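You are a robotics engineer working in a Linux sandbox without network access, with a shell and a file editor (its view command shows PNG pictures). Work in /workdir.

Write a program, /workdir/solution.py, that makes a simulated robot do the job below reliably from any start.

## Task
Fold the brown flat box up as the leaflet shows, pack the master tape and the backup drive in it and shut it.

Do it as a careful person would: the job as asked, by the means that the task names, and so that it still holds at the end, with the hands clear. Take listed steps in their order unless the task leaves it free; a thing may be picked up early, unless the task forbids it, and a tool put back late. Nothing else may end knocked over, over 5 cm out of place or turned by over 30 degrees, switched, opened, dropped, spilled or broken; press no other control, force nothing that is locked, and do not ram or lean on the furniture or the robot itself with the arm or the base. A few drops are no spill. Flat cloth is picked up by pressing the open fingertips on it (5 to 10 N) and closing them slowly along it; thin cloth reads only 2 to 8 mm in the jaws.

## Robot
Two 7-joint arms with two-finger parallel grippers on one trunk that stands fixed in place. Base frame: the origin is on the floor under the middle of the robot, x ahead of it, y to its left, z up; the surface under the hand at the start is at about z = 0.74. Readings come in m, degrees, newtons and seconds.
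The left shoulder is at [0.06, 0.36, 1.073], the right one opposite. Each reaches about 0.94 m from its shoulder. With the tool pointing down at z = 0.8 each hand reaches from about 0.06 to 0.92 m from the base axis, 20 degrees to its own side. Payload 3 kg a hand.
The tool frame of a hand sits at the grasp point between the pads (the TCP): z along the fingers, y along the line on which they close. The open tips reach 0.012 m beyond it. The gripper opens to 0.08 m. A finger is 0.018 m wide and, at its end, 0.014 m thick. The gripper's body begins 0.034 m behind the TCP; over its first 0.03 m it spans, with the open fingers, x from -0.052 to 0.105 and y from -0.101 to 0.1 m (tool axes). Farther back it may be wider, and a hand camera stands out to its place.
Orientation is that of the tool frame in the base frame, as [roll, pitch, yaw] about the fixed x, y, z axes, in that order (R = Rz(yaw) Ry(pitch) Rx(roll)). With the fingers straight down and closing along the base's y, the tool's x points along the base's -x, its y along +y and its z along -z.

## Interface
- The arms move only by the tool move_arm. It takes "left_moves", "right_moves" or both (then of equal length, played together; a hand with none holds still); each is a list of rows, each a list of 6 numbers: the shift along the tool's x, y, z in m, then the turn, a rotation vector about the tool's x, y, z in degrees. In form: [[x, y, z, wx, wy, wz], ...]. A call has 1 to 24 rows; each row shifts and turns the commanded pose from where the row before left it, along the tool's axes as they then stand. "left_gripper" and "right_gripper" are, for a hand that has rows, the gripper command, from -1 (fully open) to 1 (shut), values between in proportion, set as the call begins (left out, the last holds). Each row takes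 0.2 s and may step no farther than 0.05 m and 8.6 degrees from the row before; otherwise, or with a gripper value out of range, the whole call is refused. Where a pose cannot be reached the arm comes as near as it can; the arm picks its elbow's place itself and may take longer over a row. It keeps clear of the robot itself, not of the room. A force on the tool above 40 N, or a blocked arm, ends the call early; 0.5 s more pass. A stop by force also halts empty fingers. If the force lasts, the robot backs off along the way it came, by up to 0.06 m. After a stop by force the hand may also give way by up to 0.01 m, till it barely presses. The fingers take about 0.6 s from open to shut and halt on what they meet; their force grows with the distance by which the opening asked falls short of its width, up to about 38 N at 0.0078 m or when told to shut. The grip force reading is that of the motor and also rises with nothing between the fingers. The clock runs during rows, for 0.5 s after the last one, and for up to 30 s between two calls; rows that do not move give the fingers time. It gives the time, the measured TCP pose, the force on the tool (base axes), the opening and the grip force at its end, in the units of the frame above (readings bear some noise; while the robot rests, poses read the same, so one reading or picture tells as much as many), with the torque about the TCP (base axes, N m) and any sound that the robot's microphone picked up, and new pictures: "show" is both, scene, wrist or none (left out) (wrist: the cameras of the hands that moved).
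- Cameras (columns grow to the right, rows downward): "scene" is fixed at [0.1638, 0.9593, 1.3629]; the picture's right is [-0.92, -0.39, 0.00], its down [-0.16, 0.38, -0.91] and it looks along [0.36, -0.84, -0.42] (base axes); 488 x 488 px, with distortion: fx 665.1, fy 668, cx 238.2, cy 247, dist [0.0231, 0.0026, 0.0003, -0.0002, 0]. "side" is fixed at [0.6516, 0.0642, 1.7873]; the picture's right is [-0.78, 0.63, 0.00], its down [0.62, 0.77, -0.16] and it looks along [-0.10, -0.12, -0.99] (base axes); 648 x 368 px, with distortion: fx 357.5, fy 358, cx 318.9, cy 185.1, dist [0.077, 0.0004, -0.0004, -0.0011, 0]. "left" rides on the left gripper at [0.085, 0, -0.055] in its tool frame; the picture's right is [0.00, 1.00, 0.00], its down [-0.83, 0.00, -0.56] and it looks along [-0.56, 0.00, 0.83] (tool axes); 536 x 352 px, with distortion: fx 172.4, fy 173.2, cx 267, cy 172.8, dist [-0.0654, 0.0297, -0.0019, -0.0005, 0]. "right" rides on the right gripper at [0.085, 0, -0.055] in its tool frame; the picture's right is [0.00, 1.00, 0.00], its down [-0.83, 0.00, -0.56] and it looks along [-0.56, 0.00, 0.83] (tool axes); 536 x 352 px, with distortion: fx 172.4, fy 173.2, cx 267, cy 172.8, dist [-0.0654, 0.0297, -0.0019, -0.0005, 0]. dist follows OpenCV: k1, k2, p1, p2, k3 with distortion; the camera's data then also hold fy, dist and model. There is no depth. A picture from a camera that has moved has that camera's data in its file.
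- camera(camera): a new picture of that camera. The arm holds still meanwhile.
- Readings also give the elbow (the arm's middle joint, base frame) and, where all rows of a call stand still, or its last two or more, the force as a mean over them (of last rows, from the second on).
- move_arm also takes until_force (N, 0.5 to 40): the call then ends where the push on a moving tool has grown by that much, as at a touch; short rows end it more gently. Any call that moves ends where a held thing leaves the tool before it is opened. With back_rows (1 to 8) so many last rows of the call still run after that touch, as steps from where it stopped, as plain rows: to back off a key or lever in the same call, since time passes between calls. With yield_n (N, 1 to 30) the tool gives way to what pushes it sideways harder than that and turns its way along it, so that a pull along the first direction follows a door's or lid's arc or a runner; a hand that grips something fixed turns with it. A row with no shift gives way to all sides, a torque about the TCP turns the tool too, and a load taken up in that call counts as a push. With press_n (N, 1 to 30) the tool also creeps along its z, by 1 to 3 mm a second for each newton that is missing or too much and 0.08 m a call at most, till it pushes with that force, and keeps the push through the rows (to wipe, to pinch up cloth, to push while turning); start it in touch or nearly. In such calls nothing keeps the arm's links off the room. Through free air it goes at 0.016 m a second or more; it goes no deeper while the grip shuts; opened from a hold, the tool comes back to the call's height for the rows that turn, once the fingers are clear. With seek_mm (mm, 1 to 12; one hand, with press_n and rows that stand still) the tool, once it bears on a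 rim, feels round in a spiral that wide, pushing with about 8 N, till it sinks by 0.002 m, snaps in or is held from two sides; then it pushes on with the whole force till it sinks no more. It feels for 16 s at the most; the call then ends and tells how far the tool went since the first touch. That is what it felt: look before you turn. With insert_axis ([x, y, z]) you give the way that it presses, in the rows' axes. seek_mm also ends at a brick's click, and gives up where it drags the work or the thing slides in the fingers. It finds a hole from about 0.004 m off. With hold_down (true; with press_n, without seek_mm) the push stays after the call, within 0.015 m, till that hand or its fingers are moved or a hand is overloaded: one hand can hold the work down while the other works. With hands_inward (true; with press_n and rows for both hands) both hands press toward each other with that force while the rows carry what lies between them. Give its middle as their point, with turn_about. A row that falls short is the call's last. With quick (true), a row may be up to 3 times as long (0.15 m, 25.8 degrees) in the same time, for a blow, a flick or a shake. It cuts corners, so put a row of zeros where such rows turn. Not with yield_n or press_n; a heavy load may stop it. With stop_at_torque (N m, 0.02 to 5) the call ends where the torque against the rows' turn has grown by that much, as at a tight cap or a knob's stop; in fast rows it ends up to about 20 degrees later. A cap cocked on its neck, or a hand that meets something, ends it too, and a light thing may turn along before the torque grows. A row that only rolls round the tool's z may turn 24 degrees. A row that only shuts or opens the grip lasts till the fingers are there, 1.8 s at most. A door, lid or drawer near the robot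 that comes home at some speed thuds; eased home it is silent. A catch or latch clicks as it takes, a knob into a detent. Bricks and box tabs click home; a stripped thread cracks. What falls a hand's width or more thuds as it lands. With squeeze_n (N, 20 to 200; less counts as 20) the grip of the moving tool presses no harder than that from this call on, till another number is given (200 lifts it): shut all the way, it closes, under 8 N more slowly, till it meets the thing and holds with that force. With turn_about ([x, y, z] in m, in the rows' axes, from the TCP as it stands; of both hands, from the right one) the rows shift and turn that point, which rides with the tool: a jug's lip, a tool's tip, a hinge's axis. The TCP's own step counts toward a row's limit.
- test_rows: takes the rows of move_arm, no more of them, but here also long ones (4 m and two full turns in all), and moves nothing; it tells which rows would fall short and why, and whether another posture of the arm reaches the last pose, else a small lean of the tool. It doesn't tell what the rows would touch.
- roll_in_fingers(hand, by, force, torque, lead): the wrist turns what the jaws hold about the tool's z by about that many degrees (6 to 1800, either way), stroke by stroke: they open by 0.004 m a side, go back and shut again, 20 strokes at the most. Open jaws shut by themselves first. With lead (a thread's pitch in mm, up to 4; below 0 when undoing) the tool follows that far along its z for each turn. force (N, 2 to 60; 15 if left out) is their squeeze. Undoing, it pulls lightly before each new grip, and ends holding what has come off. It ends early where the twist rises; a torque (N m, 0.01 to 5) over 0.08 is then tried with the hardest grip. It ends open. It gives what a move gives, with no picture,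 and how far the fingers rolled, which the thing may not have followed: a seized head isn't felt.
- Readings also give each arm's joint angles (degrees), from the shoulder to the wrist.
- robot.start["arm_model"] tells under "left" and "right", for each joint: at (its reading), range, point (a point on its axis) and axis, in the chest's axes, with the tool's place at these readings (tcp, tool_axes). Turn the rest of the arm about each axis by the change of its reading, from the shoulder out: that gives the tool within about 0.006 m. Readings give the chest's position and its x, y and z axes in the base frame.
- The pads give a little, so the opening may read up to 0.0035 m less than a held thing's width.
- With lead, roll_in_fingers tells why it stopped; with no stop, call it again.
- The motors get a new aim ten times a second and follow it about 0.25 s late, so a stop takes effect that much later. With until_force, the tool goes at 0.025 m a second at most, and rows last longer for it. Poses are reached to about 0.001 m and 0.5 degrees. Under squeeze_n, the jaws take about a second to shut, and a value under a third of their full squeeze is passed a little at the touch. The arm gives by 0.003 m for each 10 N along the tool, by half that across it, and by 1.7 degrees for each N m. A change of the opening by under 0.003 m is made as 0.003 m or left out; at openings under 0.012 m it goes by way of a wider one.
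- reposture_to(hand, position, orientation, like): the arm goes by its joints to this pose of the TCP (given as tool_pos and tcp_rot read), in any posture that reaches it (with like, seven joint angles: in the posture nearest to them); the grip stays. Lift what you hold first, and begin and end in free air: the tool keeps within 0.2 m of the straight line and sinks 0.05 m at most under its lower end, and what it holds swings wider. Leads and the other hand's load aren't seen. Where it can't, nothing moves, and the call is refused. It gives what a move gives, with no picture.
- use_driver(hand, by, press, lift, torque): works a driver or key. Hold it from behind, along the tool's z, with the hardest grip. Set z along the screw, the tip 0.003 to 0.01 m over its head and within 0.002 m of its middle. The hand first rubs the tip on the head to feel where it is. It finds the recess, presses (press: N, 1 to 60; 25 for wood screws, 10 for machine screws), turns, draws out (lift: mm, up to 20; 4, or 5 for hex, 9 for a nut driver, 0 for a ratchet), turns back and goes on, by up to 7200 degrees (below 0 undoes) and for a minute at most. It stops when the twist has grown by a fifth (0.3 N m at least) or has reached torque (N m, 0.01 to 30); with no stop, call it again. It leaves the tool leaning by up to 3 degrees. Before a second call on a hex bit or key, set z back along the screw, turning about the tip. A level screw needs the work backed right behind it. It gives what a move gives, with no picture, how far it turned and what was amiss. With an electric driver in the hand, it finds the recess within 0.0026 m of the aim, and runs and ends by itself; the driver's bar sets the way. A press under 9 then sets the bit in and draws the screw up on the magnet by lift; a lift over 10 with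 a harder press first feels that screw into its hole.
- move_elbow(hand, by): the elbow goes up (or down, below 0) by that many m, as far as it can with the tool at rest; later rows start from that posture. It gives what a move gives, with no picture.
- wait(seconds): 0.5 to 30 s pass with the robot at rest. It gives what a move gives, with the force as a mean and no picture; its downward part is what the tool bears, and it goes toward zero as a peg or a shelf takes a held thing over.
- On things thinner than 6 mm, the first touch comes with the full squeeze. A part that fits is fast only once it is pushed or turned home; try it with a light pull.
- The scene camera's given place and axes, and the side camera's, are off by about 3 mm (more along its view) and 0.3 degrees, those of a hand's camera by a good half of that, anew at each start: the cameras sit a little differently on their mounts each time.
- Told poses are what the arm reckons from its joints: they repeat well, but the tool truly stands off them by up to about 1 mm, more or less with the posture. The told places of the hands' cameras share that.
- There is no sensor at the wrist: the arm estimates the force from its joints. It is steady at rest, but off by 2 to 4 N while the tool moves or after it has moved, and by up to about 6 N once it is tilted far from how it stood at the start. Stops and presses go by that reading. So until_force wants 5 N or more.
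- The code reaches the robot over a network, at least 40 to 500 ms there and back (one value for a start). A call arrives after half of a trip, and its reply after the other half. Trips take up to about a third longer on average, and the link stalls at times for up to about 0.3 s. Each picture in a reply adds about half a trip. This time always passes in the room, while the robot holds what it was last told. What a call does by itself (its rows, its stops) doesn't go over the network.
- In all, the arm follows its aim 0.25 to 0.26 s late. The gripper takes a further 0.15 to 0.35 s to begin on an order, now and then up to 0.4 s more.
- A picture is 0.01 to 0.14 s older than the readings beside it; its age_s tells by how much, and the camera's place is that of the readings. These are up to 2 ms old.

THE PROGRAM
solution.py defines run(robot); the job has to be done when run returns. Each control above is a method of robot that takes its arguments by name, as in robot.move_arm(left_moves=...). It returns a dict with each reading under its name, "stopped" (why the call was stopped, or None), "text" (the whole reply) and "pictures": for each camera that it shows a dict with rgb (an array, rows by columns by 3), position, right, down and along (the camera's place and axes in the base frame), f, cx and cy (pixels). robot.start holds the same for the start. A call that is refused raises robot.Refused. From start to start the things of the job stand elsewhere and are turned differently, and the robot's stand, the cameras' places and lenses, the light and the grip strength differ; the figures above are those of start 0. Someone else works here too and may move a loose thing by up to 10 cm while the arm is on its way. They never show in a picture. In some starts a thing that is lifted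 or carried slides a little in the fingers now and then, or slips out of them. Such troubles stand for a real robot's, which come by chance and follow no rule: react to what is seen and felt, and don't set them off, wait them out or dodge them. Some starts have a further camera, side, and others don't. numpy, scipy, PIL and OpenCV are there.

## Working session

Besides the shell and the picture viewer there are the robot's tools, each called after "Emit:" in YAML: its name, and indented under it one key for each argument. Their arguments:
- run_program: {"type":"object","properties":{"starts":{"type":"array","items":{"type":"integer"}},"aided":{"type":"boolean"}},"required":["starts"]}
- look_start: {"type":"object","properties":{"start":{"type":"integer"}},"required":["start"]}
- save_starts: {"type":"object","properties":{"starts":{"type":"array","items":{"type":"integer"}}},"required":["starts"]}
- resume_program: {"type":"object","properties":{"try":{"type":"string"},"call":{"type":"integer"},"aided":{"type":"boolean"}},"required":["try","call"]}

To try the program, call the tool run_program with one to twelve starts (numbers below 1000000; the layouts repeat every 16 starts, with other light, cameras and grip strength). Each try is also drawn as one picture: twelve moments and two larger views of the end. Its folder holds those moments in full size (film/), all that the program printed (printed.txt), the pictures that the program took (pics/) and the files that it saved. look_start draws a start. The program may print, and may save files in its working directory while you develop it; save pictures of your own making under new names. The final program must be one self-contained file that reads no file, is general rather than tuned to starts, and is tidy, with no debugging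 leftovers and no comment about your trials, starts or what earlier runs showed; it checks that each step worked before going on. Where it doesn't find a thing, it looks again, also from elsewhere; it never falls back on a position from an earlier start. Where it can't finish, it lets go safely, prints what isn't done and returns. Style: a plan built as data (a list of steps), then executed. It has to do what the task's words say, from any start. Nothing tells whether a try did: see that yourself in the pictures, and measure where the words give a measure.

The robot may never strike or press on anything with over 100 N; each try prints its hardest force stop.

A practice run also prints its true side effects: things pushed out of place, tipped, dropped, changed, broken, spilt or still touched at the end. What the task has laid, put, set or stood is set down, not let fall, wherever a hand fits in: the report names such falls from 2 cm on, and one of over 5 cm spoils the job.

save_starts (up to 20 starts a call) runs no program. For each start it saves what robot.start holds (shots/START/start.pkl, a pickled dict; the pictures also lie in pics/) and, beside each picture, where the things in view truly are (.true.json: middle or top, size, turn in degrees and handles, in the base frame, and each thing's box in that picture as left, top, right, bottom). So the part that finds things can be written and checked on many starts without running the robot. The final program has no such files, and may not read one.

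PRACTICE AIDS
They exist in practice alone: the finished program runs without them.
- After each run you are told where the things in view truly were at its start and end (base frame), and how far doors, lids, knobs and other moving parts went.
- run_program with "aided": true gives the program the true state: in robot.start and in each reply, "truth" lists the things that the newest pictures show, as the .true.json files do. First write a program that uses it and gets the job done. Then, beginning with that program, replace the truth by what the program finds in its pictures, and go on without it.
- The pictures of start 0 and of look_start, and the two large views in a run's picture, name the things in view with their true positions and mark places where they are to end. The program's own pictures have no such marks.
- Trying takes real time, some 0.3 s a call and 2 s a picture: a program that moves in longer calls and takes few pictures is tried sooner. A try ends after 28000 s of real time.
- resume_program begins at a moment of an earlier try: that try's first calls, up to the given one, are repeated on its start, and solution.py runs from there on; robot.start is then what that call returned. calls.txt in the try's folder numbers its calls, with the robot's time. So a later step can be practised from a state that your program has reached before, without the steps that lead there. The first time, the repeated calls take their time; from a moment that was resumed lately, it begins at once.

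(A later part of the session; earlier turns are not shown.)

View /workdir/tmp/m_side.png

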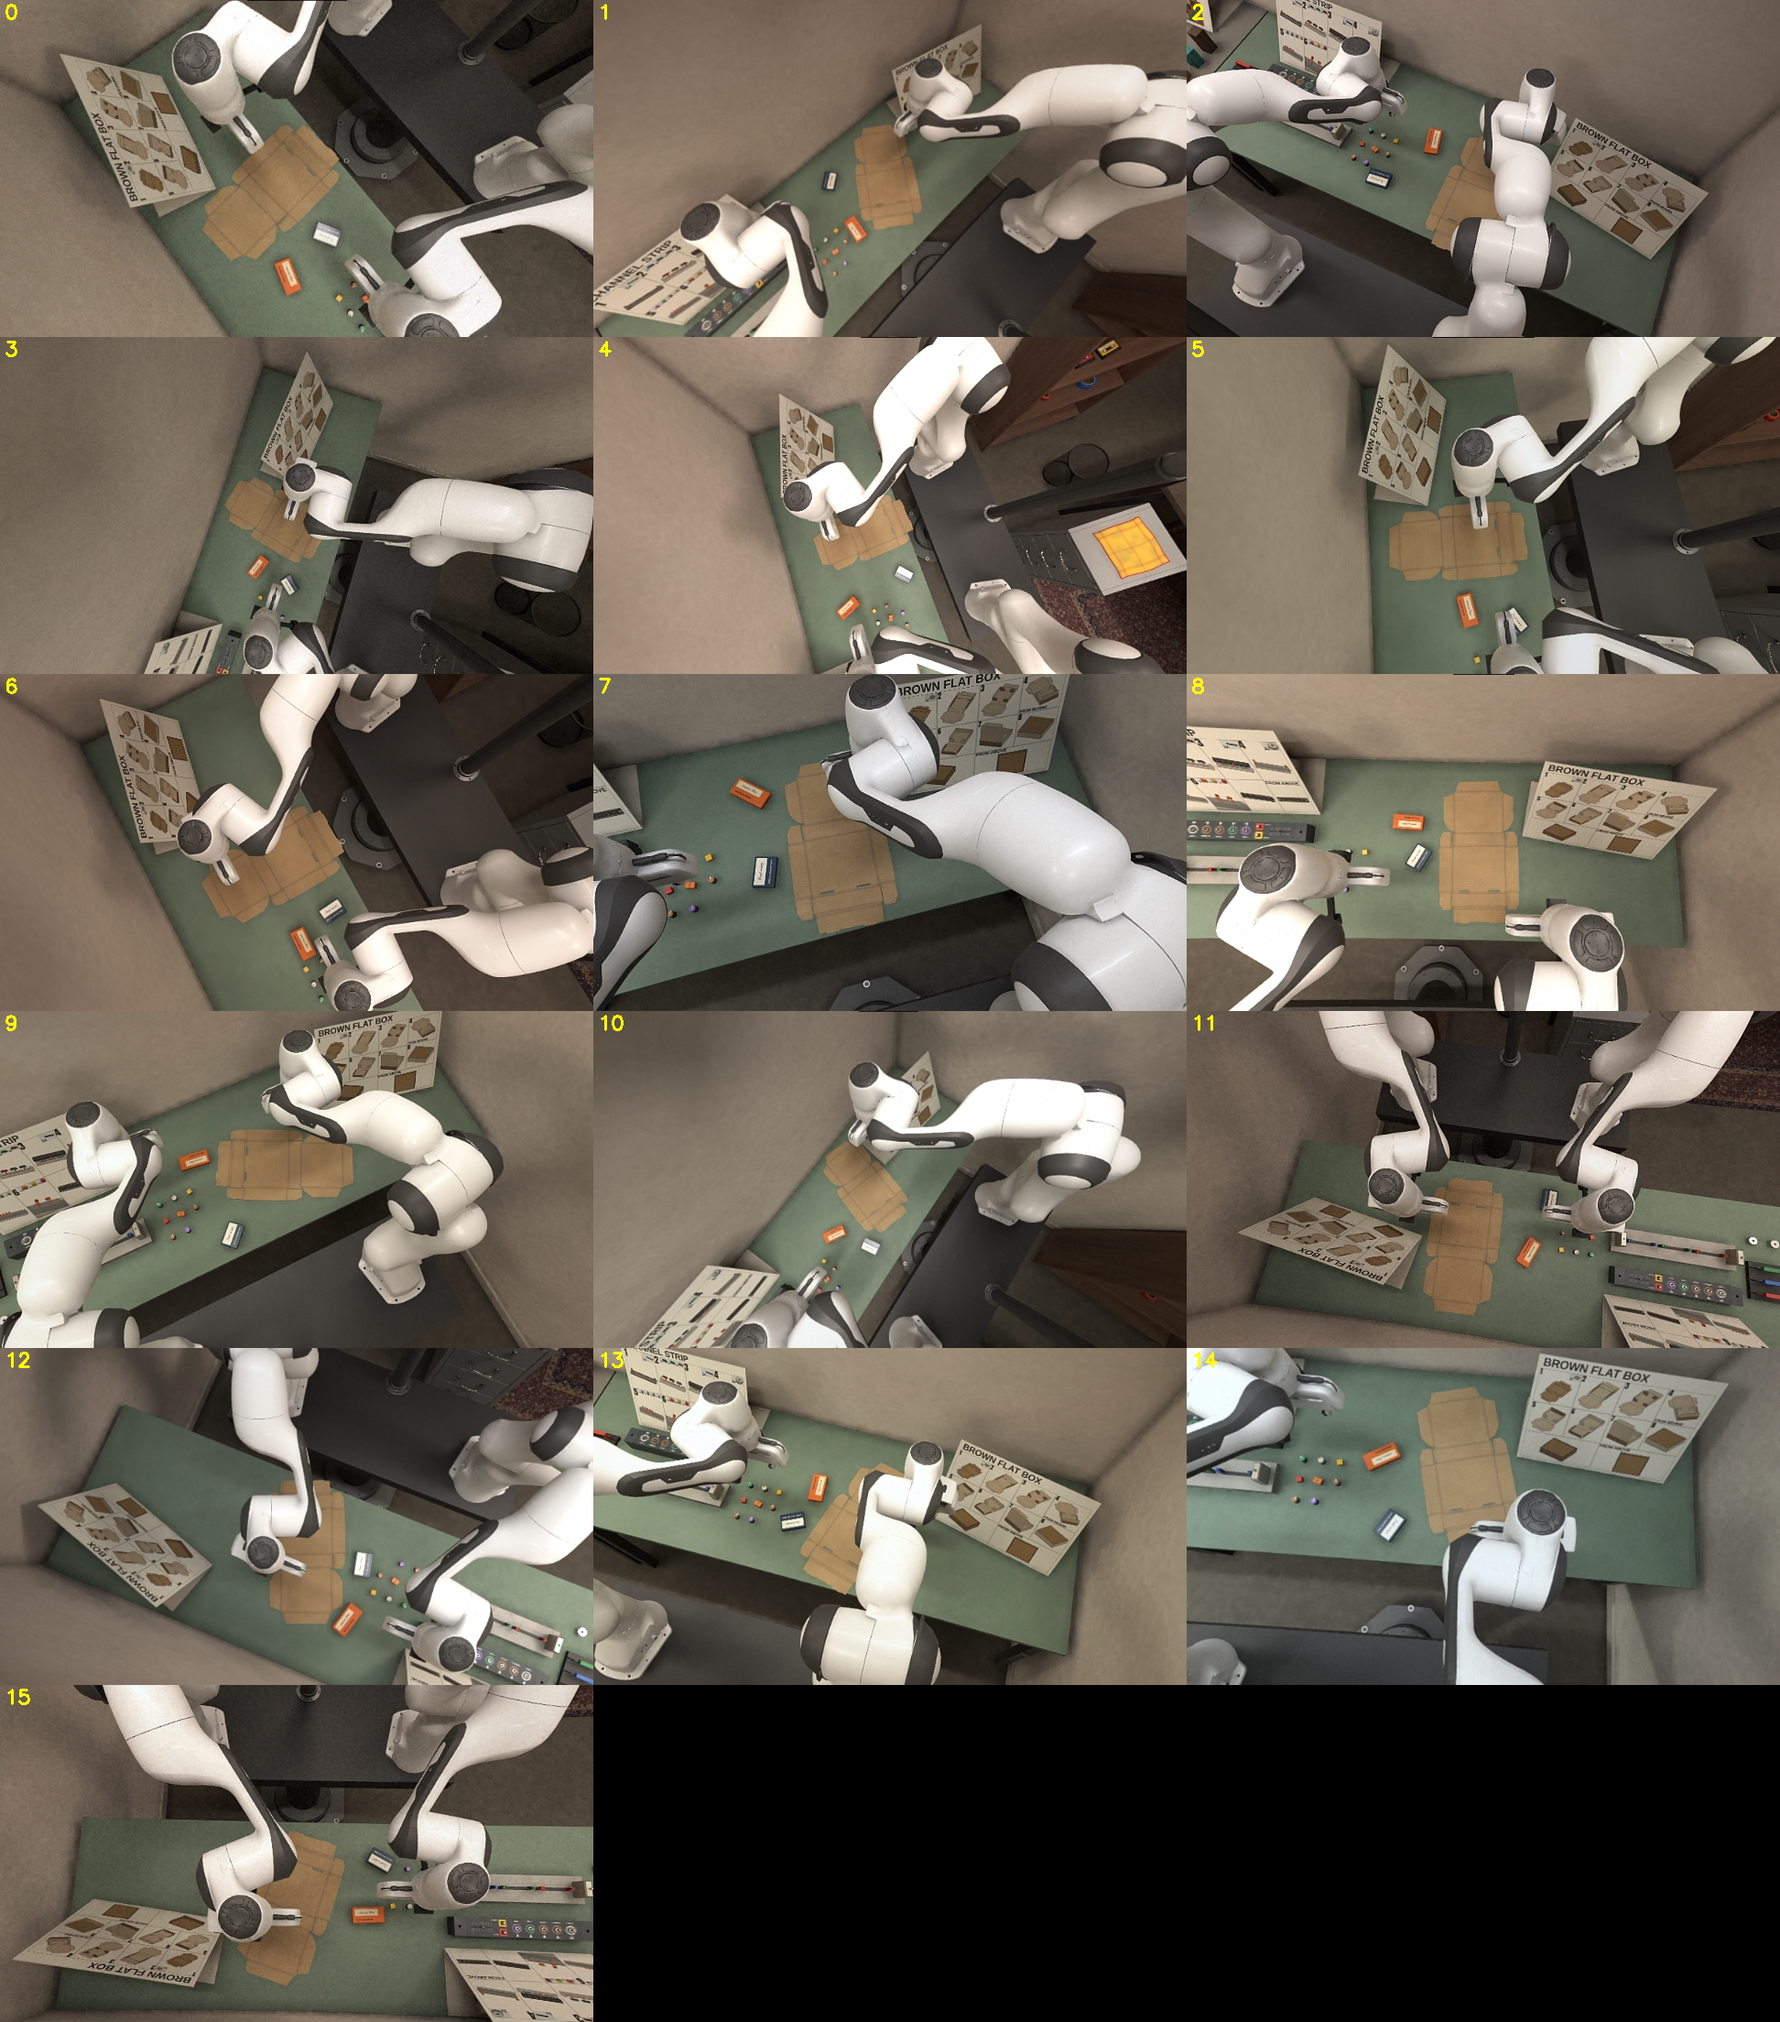

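View /workdir/tmp/m_scene.png

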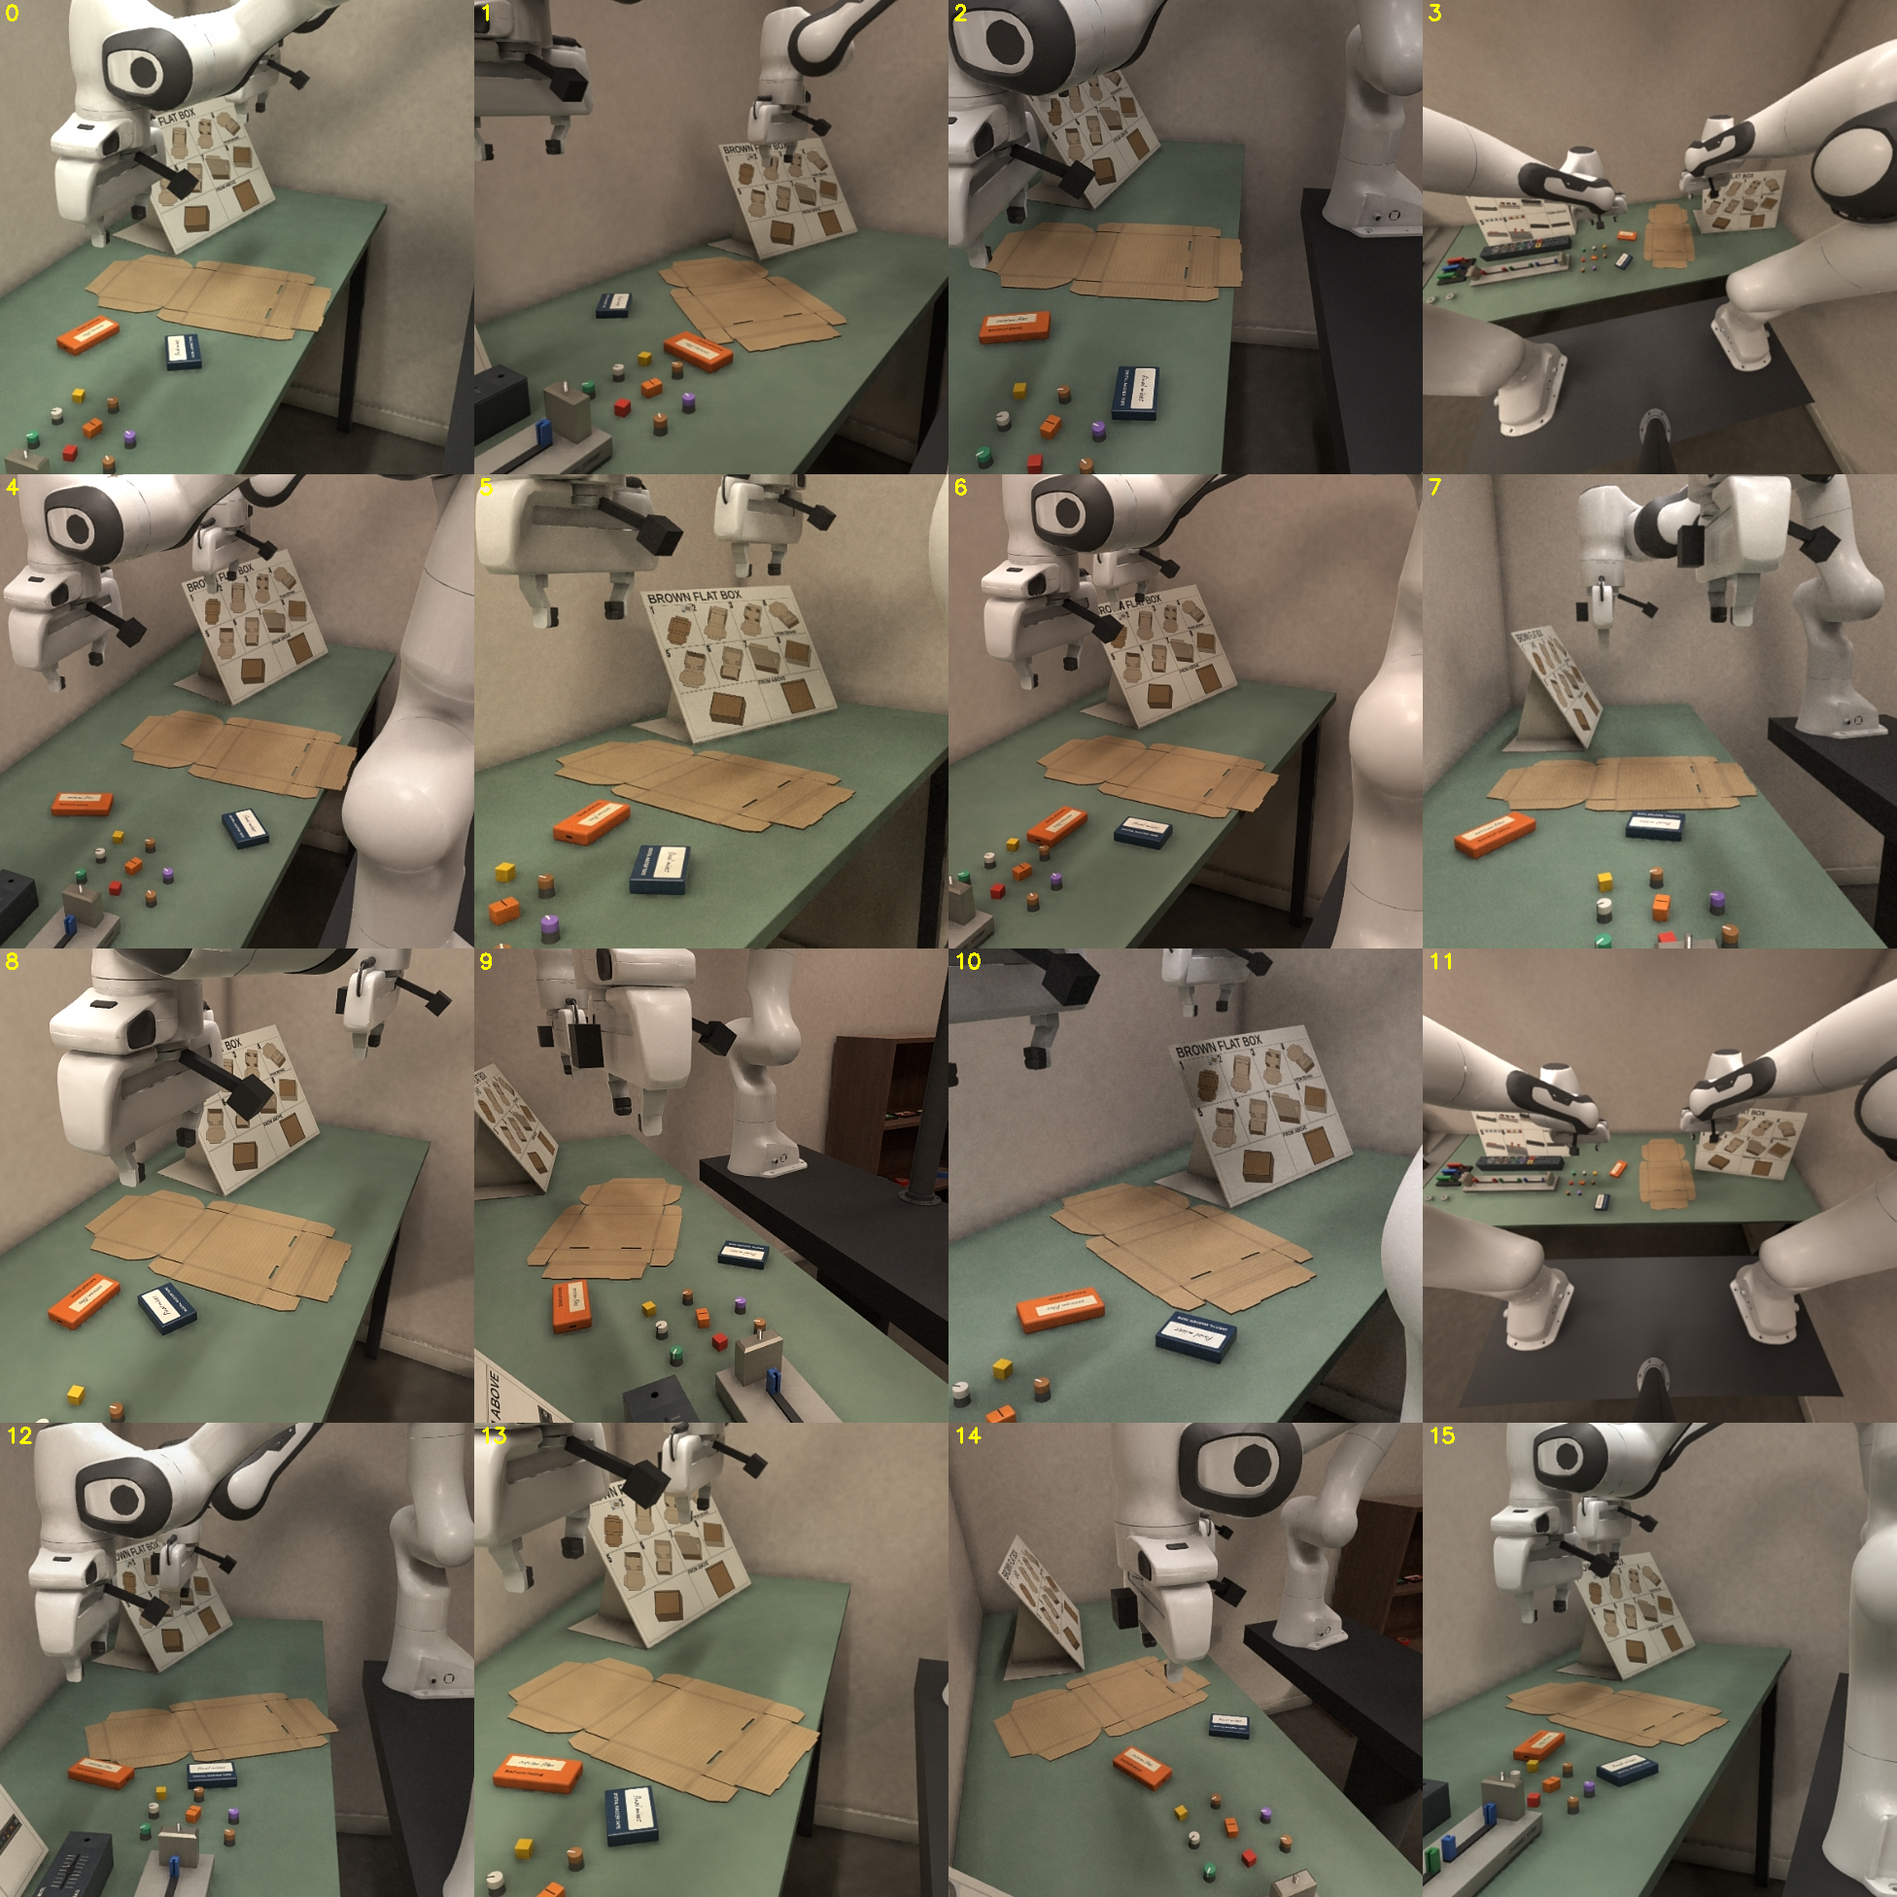

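```bash
cd /workdir && python3 - <<'E'
import json,glob,pickle,numpy as np
P={}
for i in range(16):
    T={}
    for f in glob.glob(f'/workdir/shots/{i}/pics/*.true.json'):
        for t in json.load(open(f))['things']: T[t['name']]=t
    b=T['brown flat box']; a=np.radians(b['yaw']); R=np.array([[np.cos(a),-np.sin(a),0],[np.sin(a),np.cos(a),0],[0,0,1]])
    c=np.array(b['centre'])
    for n,t in T.items():
        if n.startswith('brown flat box') and 'moves' in t:
            P.setdefault(n,[]).append(np.r_[R.T@(np.array(t['centre'])-c),R.T@(np.array(t['pivot'])-c),R.T@np.array(t['axis']),t['shut_open'], (R.T@(np.array(t['handles'][0])-c)) if 'handles' in t else [0,0,0]])
    print(i,[n for n in T if 'brown flat' not in n and 'knob' not in n and 'cap' not in n])
np.set_printoptions(precision=4,suppress=True,linewidth=200)
for n,v in P.items(): print(n,len(v),np.mean(v,0))
E
```

```text
0 ['master tape', 'backup drive']
1 ['master tape', 'backup drive']
2 ['master tape', 'backup drive']
3 ['master tape', 'backup drive']
4 ['master tape', 'backup drive']
5 ['master tape', 'backup drive']
6 ['master tape', 'backup drive']
7 ['master tape', 'backup drive']
8 ['master tape', 'backup drive']
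9 ['master tape', 'backup drive']
10 ['master tape', 'backup drive', 'leaflet']
11 ['master tape', 'backup drive']
12 ['master tape', 'backup drive']
13 ['master tape', 'backup drive']
14 ['master tape', 'backup drive']
15 ['master tape', 'backup drive']
brown flat box right side 9 [ 0.1082  0.0003  0.      0.0865  0.0003  0.      0.0005 -1.0006  0.     90.      0.      0.      0.      0.    ]
brown flat box right back ear 13 [ 0.108   0.0976  0.      0.1088  0.0732  0.      1.0011 -0.0001  0.     90.      0.      0.1039  0.1156  0.    ]
brown flat box right front ear 8 [ 0.1082 -0.1002  0.      0.1089 -0.0731  0.     -1.0002 -0.0008  0.     90.      0.      0.104  -0.1209  0.    ]
brown flat box back wall 11 [ 0.0003  0.0983  0.      0.0003  0.0766  0.      1.0005 -0.0001  0.     90.      0.      0.      0.      0.    ]
brown flat box right lid wing 9 [ 0.0988  0.1939  0.      0.0824  0.1912  0.     -0.0012 -1.0013  0.     90.      0.      0.1096  0.2035  0.    ]
brown flat box lid 8 [ 0.0004  0.1913  0.      0.0003  0.1196  0.      1.0004  0.0004  0.     90.      0.      0.      0.      0.    ]
brown flat box lid flap 2 [ 0.0012  0.2794  0.      0.0013  0.2625  0.      1.0015 -0.0039  0.     90.      0.      0.0009  0.2898  0.    ]
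brown flat box left lid wing 2 [-0.0978  0.1947  0.     -0.0814  0.1916  0.     -0.0015  0.9993  0.     90.      0.     -0.109   0.2038  0.    ]
brown flat box left front ear 2 [-0.1075 -0.0998  0.     -0.1085 -0.0726  0.     -1.0051  0.0001  0.     90.      0.     -0.0987 -0.1207  0.    ]
brown flat box left side 3 [-0.1082  0.0002  0.     -0.0866  0.0005  0.     -0.0014  1.0007  0.     90.      0.      0.      0.      0.    ]
brown flat box front wall 3 [ 0.     -0.0984  0.     -0.     -0.0765  0.     -1.0011 -0.0018  0.     90.      0.      0.      0.      0.    ]
brown flat box inner wall 2 [ 0.0001 -0.1474  0.      0.0001 -0.126   0.     -1.0011 -0.0015  0.     90.      0.      0.0004 -0.1601  0.    ]
brown flat box wall top 2 [-0.     -0.123   0.      0.0001 -0.1189  0.     -1.0011 -0.0015  0.     90.      0.      0.      0.      0.    ]
brown flat box left back ear 1 [-0.1081  0.0976  0.     -0.1092  0.0734  0.      0.9973  0.0031  0.     90.      0.     -0.0993  0.1155  0.    ]
```

```bash
cd /workdir && python3 - <<'E'
import cv2
a=cv2.imread('shots/5/pics/000_scene.png')[105:285,160:400]
b=cv2.imread('shots/14/pics/000_side.png')[0:160,360:600]
a=cv2.resize(a,None,fx=4,fy=4,interpolation=cv2.INTER_CUBIC);b=cv2.resize(b,None,fx=4,fy=4,interpolation=cv2.INTER_CUBIC)
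import numpy as np
cv2.imwrite('tmp/leaf.png',np.vstack([a,b]))
E
```

```text
(no output)
```

View /workdir/tmp/leaf.png

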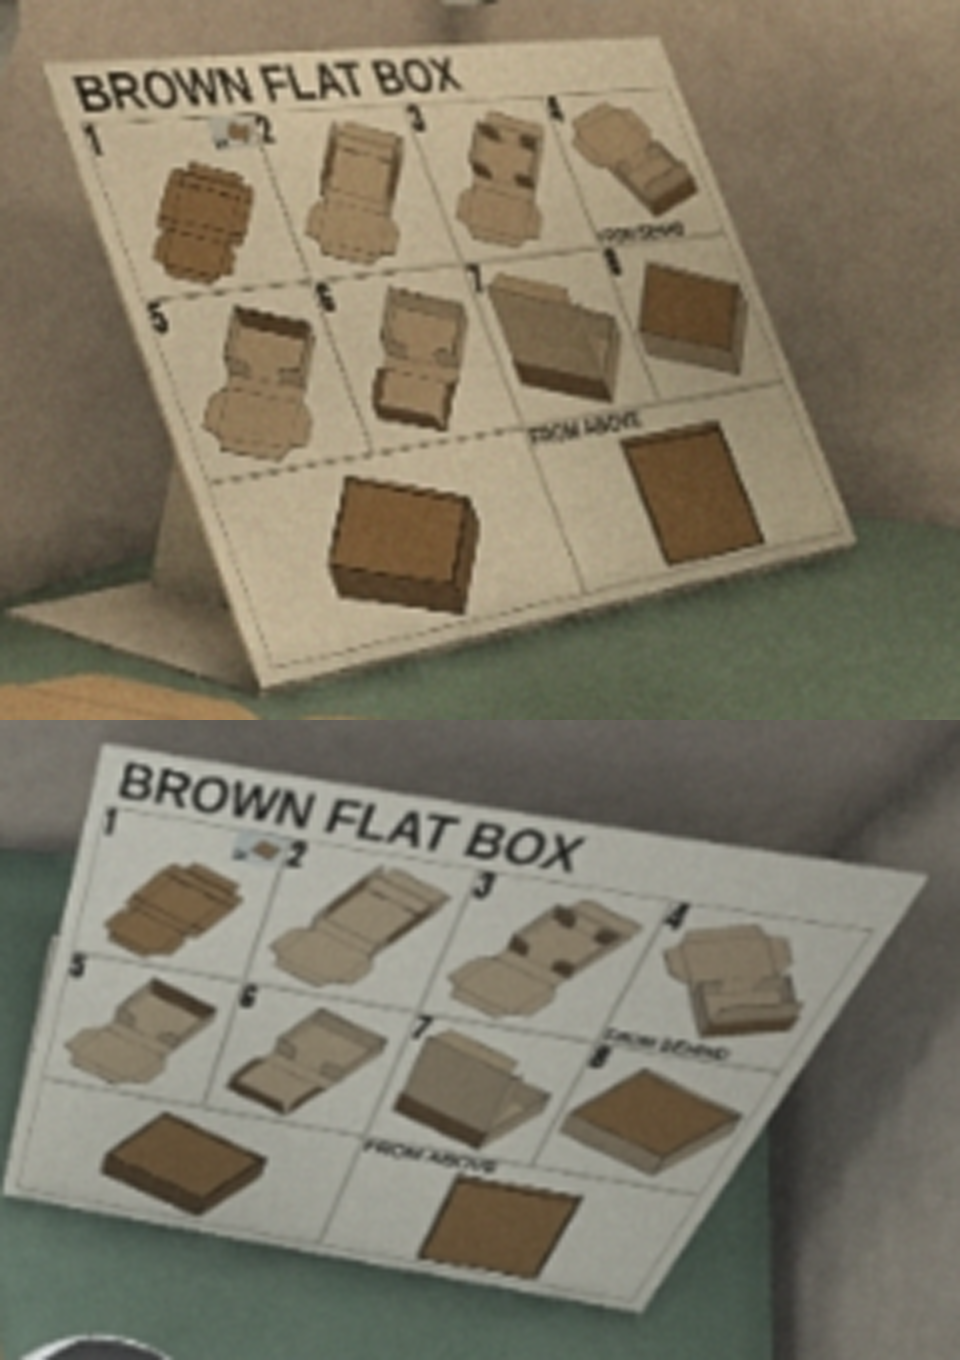

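```bash
mkdir -p /workdir/dev && cd /workdir/dev && cat > lib0.py <<'E'
import numpy as np, cv2, math, pickle
from scipy.spatial.transform import Rotation as Rot, Slerp
np.set_printoptions(precision=4, suppress=True, linewidth=200)
def rpy(a): return Rot.from_euler('xyz', a, degrees=True).as_matrix()
def Rz(a): return Rot.from_euler('z', a, degrees=True).as_matrix()
def Rx(a): return Rot.from_euler('x', a, degrees=True).as_matrix()
def Ry(a): return Rot.from_euler('y', a, degrees=True).as_matrix()
DOWN = np.diag([-1., 1., -1.])
class Bot:
    def __init__(s, robot):
        s.r = robot; s.last = robot.start; s.cmd = {}
        for h in ('left', 'right'): s.sync(h)
    def meas(s, h): return np.array(s.last[h+'_tool_pos']), rpy(s.last[h+'_tcp_rot'])
    def sync(s, h): s.cmd[h] = s.meas(h)
    def rows(s, h, wps, step=0.04, turn=8.0):
        p, R = s.cmd[h]; out = []
        for q, Q in wps:
            q = np.array(q, float); rv = Rot.from_matrix(R.T@Q).as_rotvec(degrees=True)
            n = max(1, int(math.ceil(max(np.linalg.norm(q-p)/step, np.linalg.norm(rv)/turn))))
            d = (q-p)/n; dR = Rot.from_rotvec(rv/n, degrees=True).as_matrix()
            for i in range(n):
                out.append([float(v) for v in np.r_[R.T@d, rv/n]]); p = p+d; R = R@dR
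        return out, (p, R)
    def go(s, h, wps, step=0.04, turn=8.0, grip=None, show=None, **kw):
        rows, end = s.rows(h, wps, step, turn)
        for i in range(0, len(rows), 24):
            a = {h+'_moves': rows[i:i+24]}
            if grip is not None: a[h+'_gripper'] = grip
            if show and i+24 >= len(rows): a['show'] = show
            s.last = s.r.move_arm(**a, **kw)
            if s.last['stopped']:
                print('  STOP', h, s.last['stopped']); s.sync(h); return s.last
        s.cmd[h] = end
        return s.last
    def cam(s, c):
        r = s.r.camera(camera=c); return r['pictures'][c]
E
cat > e1.py <<'E'
def run(robot):
    b = Bot(robot)
    print(robot.start['truth'])
    # start 10: leaflet centre 0.63,-0.42,0.873 yaw -98
    r = b.go('left', [([0.45,0.30,1.0], DOWN)])
    print(r['text']); print(r.keys())
    def look(h, cam, fwd, up=(0,0,1)):
        fwd=np.array(fwd,float); fwd/=np.linalg.norm(fwd); right=np.cross(fwd,up); right/=np.linalg.norm(right); down=np.cross(fwd,right)
        C=np.array([[0,1,0],[-0.8267,0,-0.5627],[-0.5627,0,0.8267]]).T
        W=np.array([-right,-down,fwd]).T
        R=W@C.T
        return np.array(cam)-R@[0.085,0,-0.055],R
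    n=np.array([-0.99,0.139,0]); n=n*np.cos(np.radians(25))+np.array([0,0,np.sin(np.radians(25))])
    c=np.array([0.60,-0.416,0.88])
    t=np.array([0.139,0.99,0])
    for d,o in ((0.24,0),(0.19,0.09),(0.19,-0.09)):
        p,R=look('right',c+n*d+t*o+[0,0,0.03],-n+[0,0,-0.15])
        print(p,Rot.from_matrix(R).as_euler('xyz',degrees=True))
        if d>0.2: b.go('right',[([0.42,-0.3,1.05],DOWN)])
        r=b.go('right',[(p,R)],show='wrist'); print(r['text'])
E
cat lib0.py e1.py > ../solution.py
```

```text
(no output)
```

Emit:
run_program:
  starts: [10]
  aided: true

```text
start 10: the program ran to its end; ended at 10 s after 5 calls; force stops 0; side effects: none; picture: runs/002_start10/film.png
truly, at the start (base frame, m): brown flat box middle [0.53, -0.04, 0.741], turned -106.0 degrees; master tape middle [0.394, 0.157, 0.748], turned 11.0 degrees; brown flat box inside top [0.531, -0.041, 0.743], turned -106.0 degrees; backup drive middle [0.562, 0.208, 0.749], turned 60.0 degrees; leaflet middle [0.63, -0.42, 0.873], turned -98.0 degrees; brown strip knob middle [0.468, 0.326, 0.749], turned -80.0 degrees; orange fader cap middle [0.468, 0.378, 0.748], turned -105.0 degrees; white strip knob middle [0.528, 0.378, 0.749], turned -65.0 degrees; brown flat box right back ear middle [0.594, -0.171, 0.741], turned to 0.0 degrees (shut 90.0, open 0.0); purple strip knob middle [0.408, 0.378, 0.749], turned -110.0 degrees; yellow key cap middle [0.528, 0.326, 0.747], turned -78.0 degrees; brown flat box right lid wing middle [0.689, -0.189, 0.741], turned to 0.0 degrees (shut 90.0, open 0.0); red key cap middle [0.468, 0.43, 0.747], turned -78.0 degrees; green strip knob middle [0.528, 0.43, 0.749], turned -45.0 degrees; brown strip knob middle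 [0.408, 0.43, 0.749], turned -125.0 degrees; brown flat box back wall middle [0.624, -0.068, 0.741], turned to -0.0 degrees (shut 90.0, open 0.0)
truly, at the end (base frame, m): brown flat box middle [0.53, -0.04, 0.741], turned -106.0 degrees; master tape middle [0.394, 0.157, 0.748], turned 11.0 degrees; brown flat box inside top [0.531, -0.041, 0.743], turned -106.0 degrees; backup drive middle [0.562, 0.208, 0.749], turned 60.0 degrees; leaflet middle [0.63, -0.42, 0.873], turned -98.0 degrees; brown strip knob middle [0.468, 0.326, 0.749], turned -80.0 degrees; orange fader cap middle [0.468, 0.378, 0.748], turned -105.0 degrees; purple strip knob middle [0.408, 0.378, 0.749], turned -110.0 degrees; yellow key cap middle [0.528, 0.326, 0.747], turned -78.0 degrees; white strip knob middle [0.528, 0.378, 0.749], turned -65.0 degrees; red key cap middle [0.468, 0.43, 0.747], turned -78.0 degrees; brown strip knob middle [0.408, 0.43, 0.749], turned -125.0 degrees; green strip knob middle [0.528, 0.43, 0.749], turned -45.0 degrees; brown flat box left front ear middle [0.463, 0.091, 0.741], turned to -0.0 degrees (shut 90.0, open 0.0); brown flat box left side middle [0.56, 0.064, 0.741], turned to 0.0 degrees (shut 90.0, open 0.0); brown flat box inner wall middle [0.388, 0.001, 0.741], turned to 0.0 degrees (shut 90.0, open 0.0)
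truly, parts that move: brown flat box right back ear turns from 90 (shut) to 0 (open) degrees: 0 at the start, 0 to 0 on the way, 0 at the end; brown flat box right lid wing turns from 90 (shut) to 0 (open) degrees: 0 at the start, 0 to 0 on the way, 0 at the end; brown flat box back wall turns from 90 (shut) to 0 (open) degrees: -0 at the start, -0 to -0 on the way, -0 at the end; brown flat box left front ear turns from 90 (shut) to 0 (open) degrees: -0 at the start, -0 to -0 on the way, -0 at the end; brown flat box right side turns from 90 (shut) to 0 (open) degrees: 0 at the start, 0 to 0 on the way, 0 at the end; brown flat box right front ear turns from 90 (shut) to 0 (open) degrees: -0 at the start, -0 to -0 on the way, -0 at the end; brown flat box left side turns from 90 (shut) to 0 (open) degrees: 0 at the start, 0 to 0 on the way, 0 at the end; brown flat box inner wall turns from 90 (shut) to 0 (open) degrees: 0 at the start, 0 to 0 on the way, 0 at the end
", 'chest position', 'chest axes', 'truth', 'pictures'])
[ 0.4836 -0.3997  0.9948] [-180.       23.4657  172.0077]
time_s: 4.9
left_tool_pos: [0.45, 0.3001, 1.0002]
left_tcp_rot: [180.0, 0.0, 180.0]
left_force: [0.4, -0.1, -0.5]
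left_torque: [-0.02, -0.01, 0.05]
left_grip_width: 0.0801
left_grip_force: 0.1
left_joint angles: [4.4, -21.2, 4.5, 152.2, 2.1, 48.9, 7.1]
left_elbow: [0.0219, 0.356, 1.3969]
right_tool_pos: [0.4826, -0.3993, 0.9953]
right_tcp_rot: [179.9, 23.3, 172.1]
right_force: [-0.9, -0.8, 1.3]
right_torque: [0.13, 0.06, -0.07]
right_grip_width: 0.0801
right_grip_force: 0.0
right_joint angles: [-2.9, -22.4, -3.3, 163.3, -6.5, 15.9, 7.5]
right_elbow: [0.016, -0.363, 1.3968]
right joints allow a turn about the tool's z of: [160.0, -260.0]
chest position: [-0.0003, 0.0001, 1.0731]
chest axes: [[1.0, 0.0, 0.0001], [0.0, 1.0, -0.0001], [-0.0001, 0.0001, 1.0]]
[ 0.5409 -0.3169  0.9737] [-180.       23.4657  172.0077]
time_s: 7.2
left_tool_pos: [0.4498, 0.3, 1.0001]
left_tcp_rot: [180.0, 0.0, 180.0]
left_force: [0.6, -0.8, -0.8]
left_torque: [-0.05, 0.05, 0.08]
left_grip_width: 0.0801
left_grip_force: 0.1
left_joint angles: [4.4, -21.2, 4.5, 152.3, 2.1, 48.9, 7.1]
left_elbow: [0.0219, 0.356, 1.3969]
right_tool_pos: [0.5402, -0.3172, 0.9737]
right_tcp_rot: [180.0, 23.4, 172.1]
right_force: [0.4, 0.2, 2.1]
right_torque: [-0.08, 0.17, 0.09]
right_grip_width: 0.0801
right_grip_force: 0.1
right_joint angles: [-6.8, -9.0, 11.2, 153.5, -14.4, 12.8, 25.9]
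right_elbow: [0.0918, -0.3481, 1.398]
right joints allow a turn about the tool's z of: [150.0, -250.0]
chest position: [-0.0001, 0.0, 1.0731]
chest axes: [[1.0, 0.0, 0.0], [0.0, 1.0, 0.0], [0.0, 0.0, 1.0]]
[ 0.5159 -0.4951  0.9737] [-180.       23.4657  172.0077]
time_s: 9.9
left_tool_pos: [0.4497, 0.3002, 1.0]
left_tcp_rot: [180.0, 0.0, 180.0]
left_force: [1.3, -0.1, -0.3]
left_torque: [-0.03, 0.13, 0.02]
left_grip_width: 0.0801
left_grip_force: 0.0
left_joint angles: [4.4, -21.2, 4.4, 152.3, 2.1, 48.9, 7.1]
left_elbow: [0.022, 0.357, 1.3973]
right_tool_pos: [0.5156, -0.4944, 0.9736]
right_tcp_rot: [180.0, 23.4, 172.1]
right_force: [0.8, 1.1, 1.8]
right_torque: [-0.15, 0.31, -0.06]
right_grip_width: 0.0801
right_grip_force: 0.0
right_joint angles: [-1.6, -10.3, -15.1, 155.3, 4.9, 11.6, -13.8]
right_elbow: [0.0811, -0.382, 1.3979]
right joints allow a turn about the tool's z of: [180.0, -250.0]
chest position: [-0.0001, -0.0001, 1.0731]
chest axes: [[1.0, 0.0, 0.0], [0.0, 1.0, 0.0001], [0.0, -0.0001, 1.0]]
```

```bash
cd /workdir && ls -R runs/002_start10 | head -40; cat runs/002_start10/calls.txt; head -c 1500 runs/002_start10/printed.txt; python3 - <<'E'
import cv2,glob,numpy as np
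fs=sorted(glob.glob('runs/002_start10/pics/*right.png'));print(fs)
ims=[cv2.resize(cv2.imread(f)[::-1,::-1][60:,60:480],None,fx=2.3,fy=2.3,interpolation=cv2.INTER_CUBIC) for f in fs[-3:]]
cv2.imwrite('tmp/leaf.png',np.vstack(ims))
E
```

```text
runs/002_start10:
calls.txt
film
film.png
pics
printed.txt
solution.py

runs/002_start10/film:
00_0s.png
01_0s.png
02_0s.png
03_7s.png
04_7s.png
05_7s.png
06_7s.png
07_7s.png
08_7s.png
09_10s.png
10_10s.png
11_10s.png

runs/002_start10/pics:
000_left.json
000_left.png
000_right.json
000_right.png
000_scene.json
000_scene.png
000_side.json
000_side.png
003_right.json
003_right.png
004_right.json
004_right.png
006_right.json
006_right.png
1 1.3 s move_arm
2 3.3 s move_arm
3 4.9 s move_arm
4 7.2 s move_arm
5 9.9 s move_arm
[{'name': 'brown flat box', 'centre': [0.53, -0.04, 0.741], 'size': [0.173, 0.153, 0.003], 'yaw': -106.0, 'tilt': 0, 'foot_top_z': [0.74, 0.743]}, {'name': 'master tape', 'centre': [0.394, 0.157, 0.748], 'size': [0.08, 0.056, 0.017], 'yaw': 11.0, 'tilt': 0, 'foot_top_z': [0.74, 0.757]}, {'name': 'brown flat box inside', 'top': [0.531, -0.041, 0.743], 'size': [0.146, 0.116], 'yaw': -106.0}, {'name': 'backup drive', 'centre': [0.562, 0.208, 0.749], 'size': [0.1, 0.05, 0.018], 'yaw': 60.0, 'tilt': 0, 'foot_top_z': [0.74, 0.758]}, {'name': 'leaflet', 'centre': [0.63, -0.42, 0.873], 'size': [0.42, 0.193, 0.265], 'yaw': -98.0, 'tilt': 0, 'foot_top_z': [0.74, 1.005]}, {'name': 'brown strip knob', 'centre': [0.468, 0.326, 0.749], 'size': [0.017, 0.017, 0.019], 'yaw': -80.0, 'tilt': 0, 'foot_top_z': [0.74, 0.759]}, {'name': 'orange fader cap', 'centre': [0.468, 0.378, 0.748], 'size': [0.024, 0.016, 0.016], 'yaw': -105.0, 'tilt': 0, 'foot_top_z': [0.74, 0.756]}, {'name': 'white strip knob', 'centre': [0.528, 0.378, 0.749],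 'size': [0.017, 0.017, 0.019], 'yaw': -65.0, 'tilt': 0, 'foot_top_z': [0.74, 0.759]}, {'name': 'brown flat box right back ear', 'centre': [0.594, -0.171, 0.741], 'handles': [[0.612, -0.172, 0.741]], 'moves': 'turns', 'axis': [-0.28, -0.96, 0.0], 'pivot': [0.57, -0.165, 0.741], 'now': 0.0, 'shut_open': [90.0, 0.0]}, {'name': 'purple strip knob', 'centre': [0.408, 0.378, 0.749], 'size': [0.017, 0.017, 0.019], 'yaw': -110.0, 'tilt': 0, 'foot_top_z': [0.74, 0.759]}, {'na['runs/002_start10/pics/000_right.png', 'runs/002_start10/pics/003_right.png', 'runs/002_start10/pics/004_right.png', 'runs/002_start10/pics/006_right.png']
```

View /workdir/tmp/leaf.png

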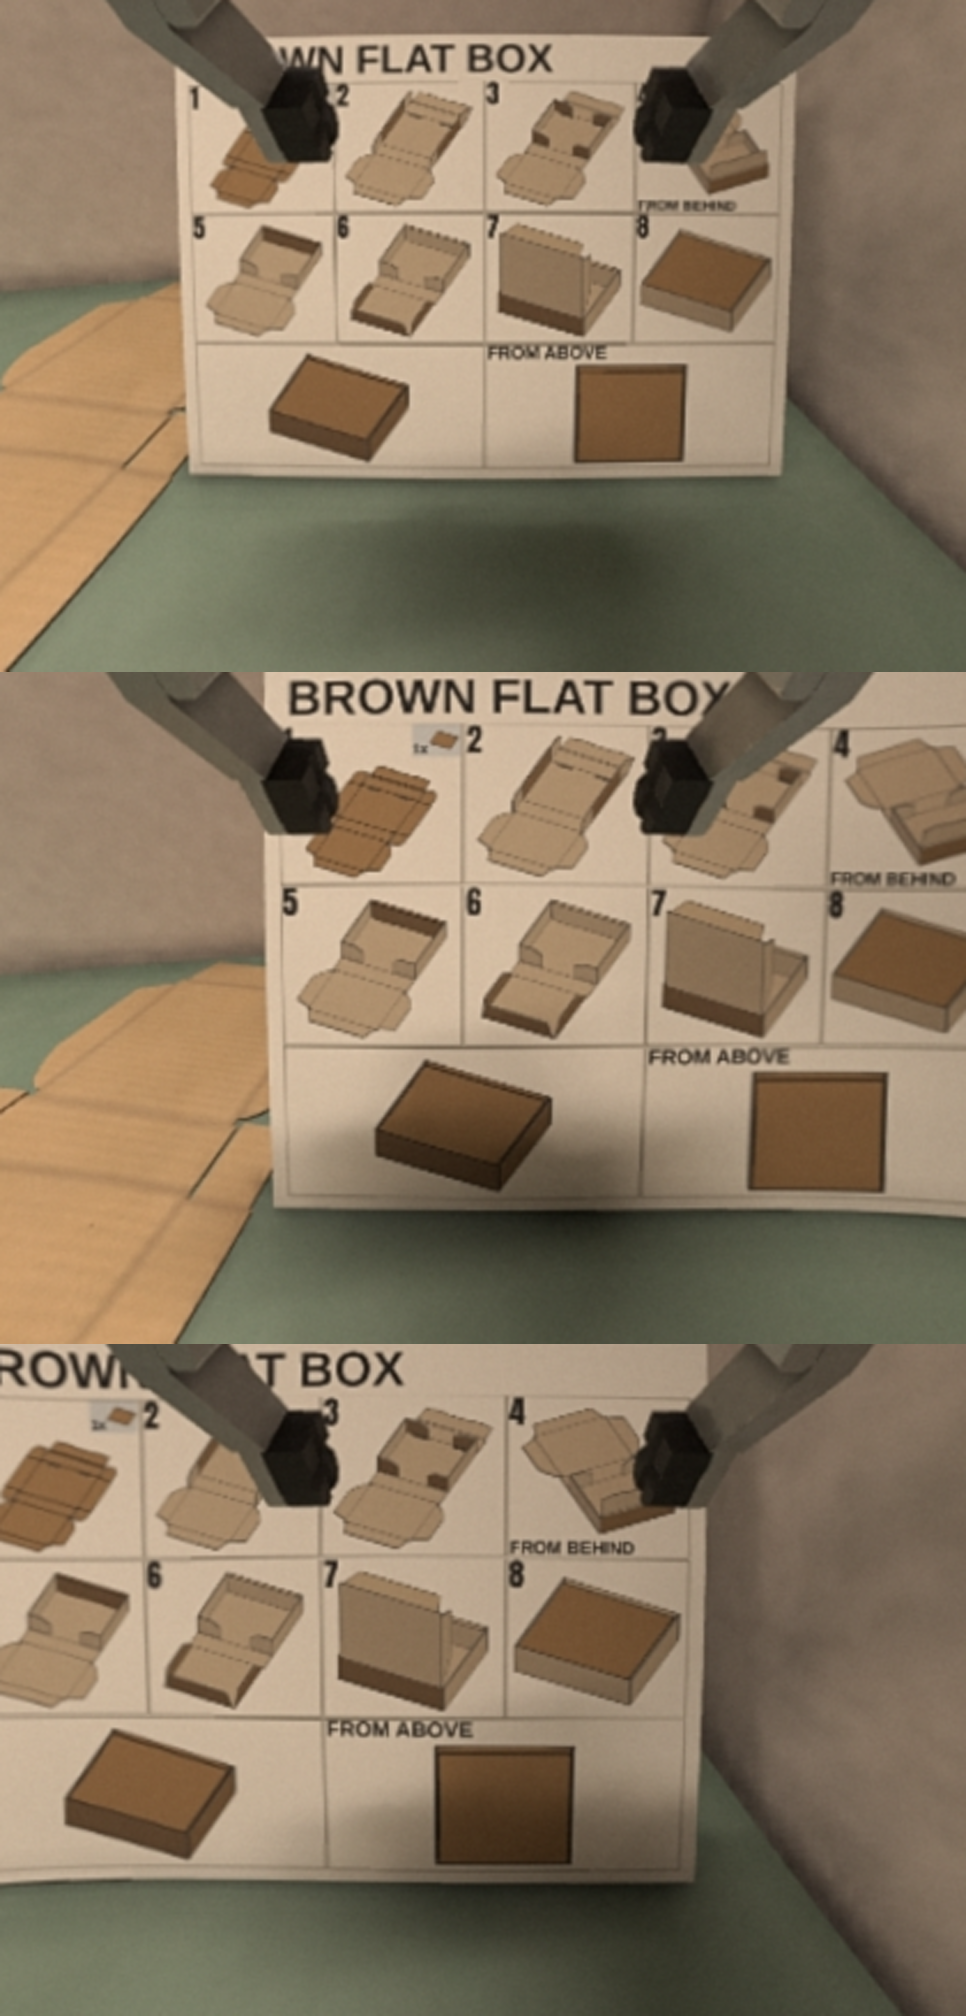

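```bash
cd /workdir/dev && cat >> lib0.py <<'E'
def ori(z, x):
    z = np.array(z, float); z /= np.linalg.norm(z); x = np.array(x, float); x = x-z*(x@z); x /= np.linalg.norm(x)
    return np.array([x, np.cross(z, x), z]).T
LOG = open('log.txt', 'w')
def log(*a): print(*a, file=LOG, flush=True)
SHORT = {'right side':'RS','left side':'LS','right back ear':'RBE','left back ear':'LBE','right front ear':'RFE','left front ear':'LFE','back wall':'BW','lid':'LID','lid flap':'LF','right lid wing':'RW','left lid wing':'LW','front wall':'FW','wall top':'WT','inner wall':'IW'}
def tr(r):
    o = []
    for t in r.get('truth', []):
        n = t['name']
        if n == 'brown flat box': o.append('box%s y%s t%s' % (t['centre'], t['yaw'], t['tilt']))
        elif n[15:] in SHORT: o.append('%s=%g' % (SHORT[n[15:]], t['now']))
    return ' '.join(o)
class Box:
    def __init__(s, c, yaw): s.c = np.array([c[0], c[1], 0.74]); s.yaw = yaw; s.R = Rz(yaw)
    def P(s, p, R): return s.c+s.R@np.array(p, float), s.R@R
    def inv(s, p): return s.R.T@(np.array(p)-s.c)
def st(b, X, h, tag=''):
    r = b.last
    snd = [l for l in r['text'].split('\n') if 'sound' in l or 'heard' in l]
    log(tag, h[0], 't%.1f' % r['time_s'], 'p', np.round(X.inv(r[h+'_tool_pos'])*1000, 1), 'F', np.round(X.R.T@r[h+'_force'], 1), 'w%.1f' % (r[h+'_grip_width']*1000), r['stopped'] or '', *snd, tr(r) if r.get('pictures') else '')
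E
cat > e2.py <<'E'
def run(robot):
    b = Bot(robot)
    X = Box([0.578,-0.058],-84)
    RL = ori([0,0,-1],[-1,0,0]); RR = ori([0,0,-1],[1,0,0])
    b.go('left',[X.P([-0.30,0,0.22],RL)],grip=1)
    b.go('right',[X.P([0.15,-0.02,0.2],RR)],grip=1,show='wrist'); st(b,X,'right')
    RLt = ori([0.3,0,-1],[-1,0,0])
    b.go('left',[X.P([-0.06,-0.02,0.05],RLt),X.P([-0.06,-0.02,0.022],RLt)]); st(b,X,'left')
    b.go('left',[X.P([-0.06,-0.02,0.008],RLt)],step=0.003,until_force=6); st(b,X,'left')
    b.last=robot.move_arm(left_moves=[[0]*6]*5,press_n=15,hold_down=True); st(b,X,'left'); log(b.last['text'])
    b.go('right',[X.P([0.146,-0.02,0.02],RR)]); st(b,X,'right')
    b.go('right',[X.P([0.146,-0.02,0.005],RR)],step=0.002,until_force=6); st(b,X,'right')
    z0=X.inv(b.last['right_tool_pos'])[2]
    b.go('right',[X.P([0.146,-0.02,z0+0.0015],RR)],show='wrist'); st(b,X,'right')
    b.go('right',[X.P([0.130,-0.02,z0+0.0015],RR)],step=0.001,until_force=6); st(b,X,'right'); st(b,X,'left')
    p=X.inv(b.last['right_tool_pos'])
    r=0.0435
    for a0,a1 in ((0,10),(10,20),(20,45)):
        wps=[X.P(p+[r*(np.cos(np.radians(a))-1)-0.0005,0,r*np.sin(np.radians(a))],RR) for a in np.arange(a0+2.5,a1+0.1,2.5)]
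        b.go('right',wps,show='wrist'); st(b,X,'right',a1)
    b.cam('scene')
    b.go('right',[X.P([0.15,-0.02,0.05],RR)],show='wrist'); st(b,X,'right','free')
    b.cam('scene')
E
cat lib0.py e2.py > ../solution.py
```

```text
(no output)
```

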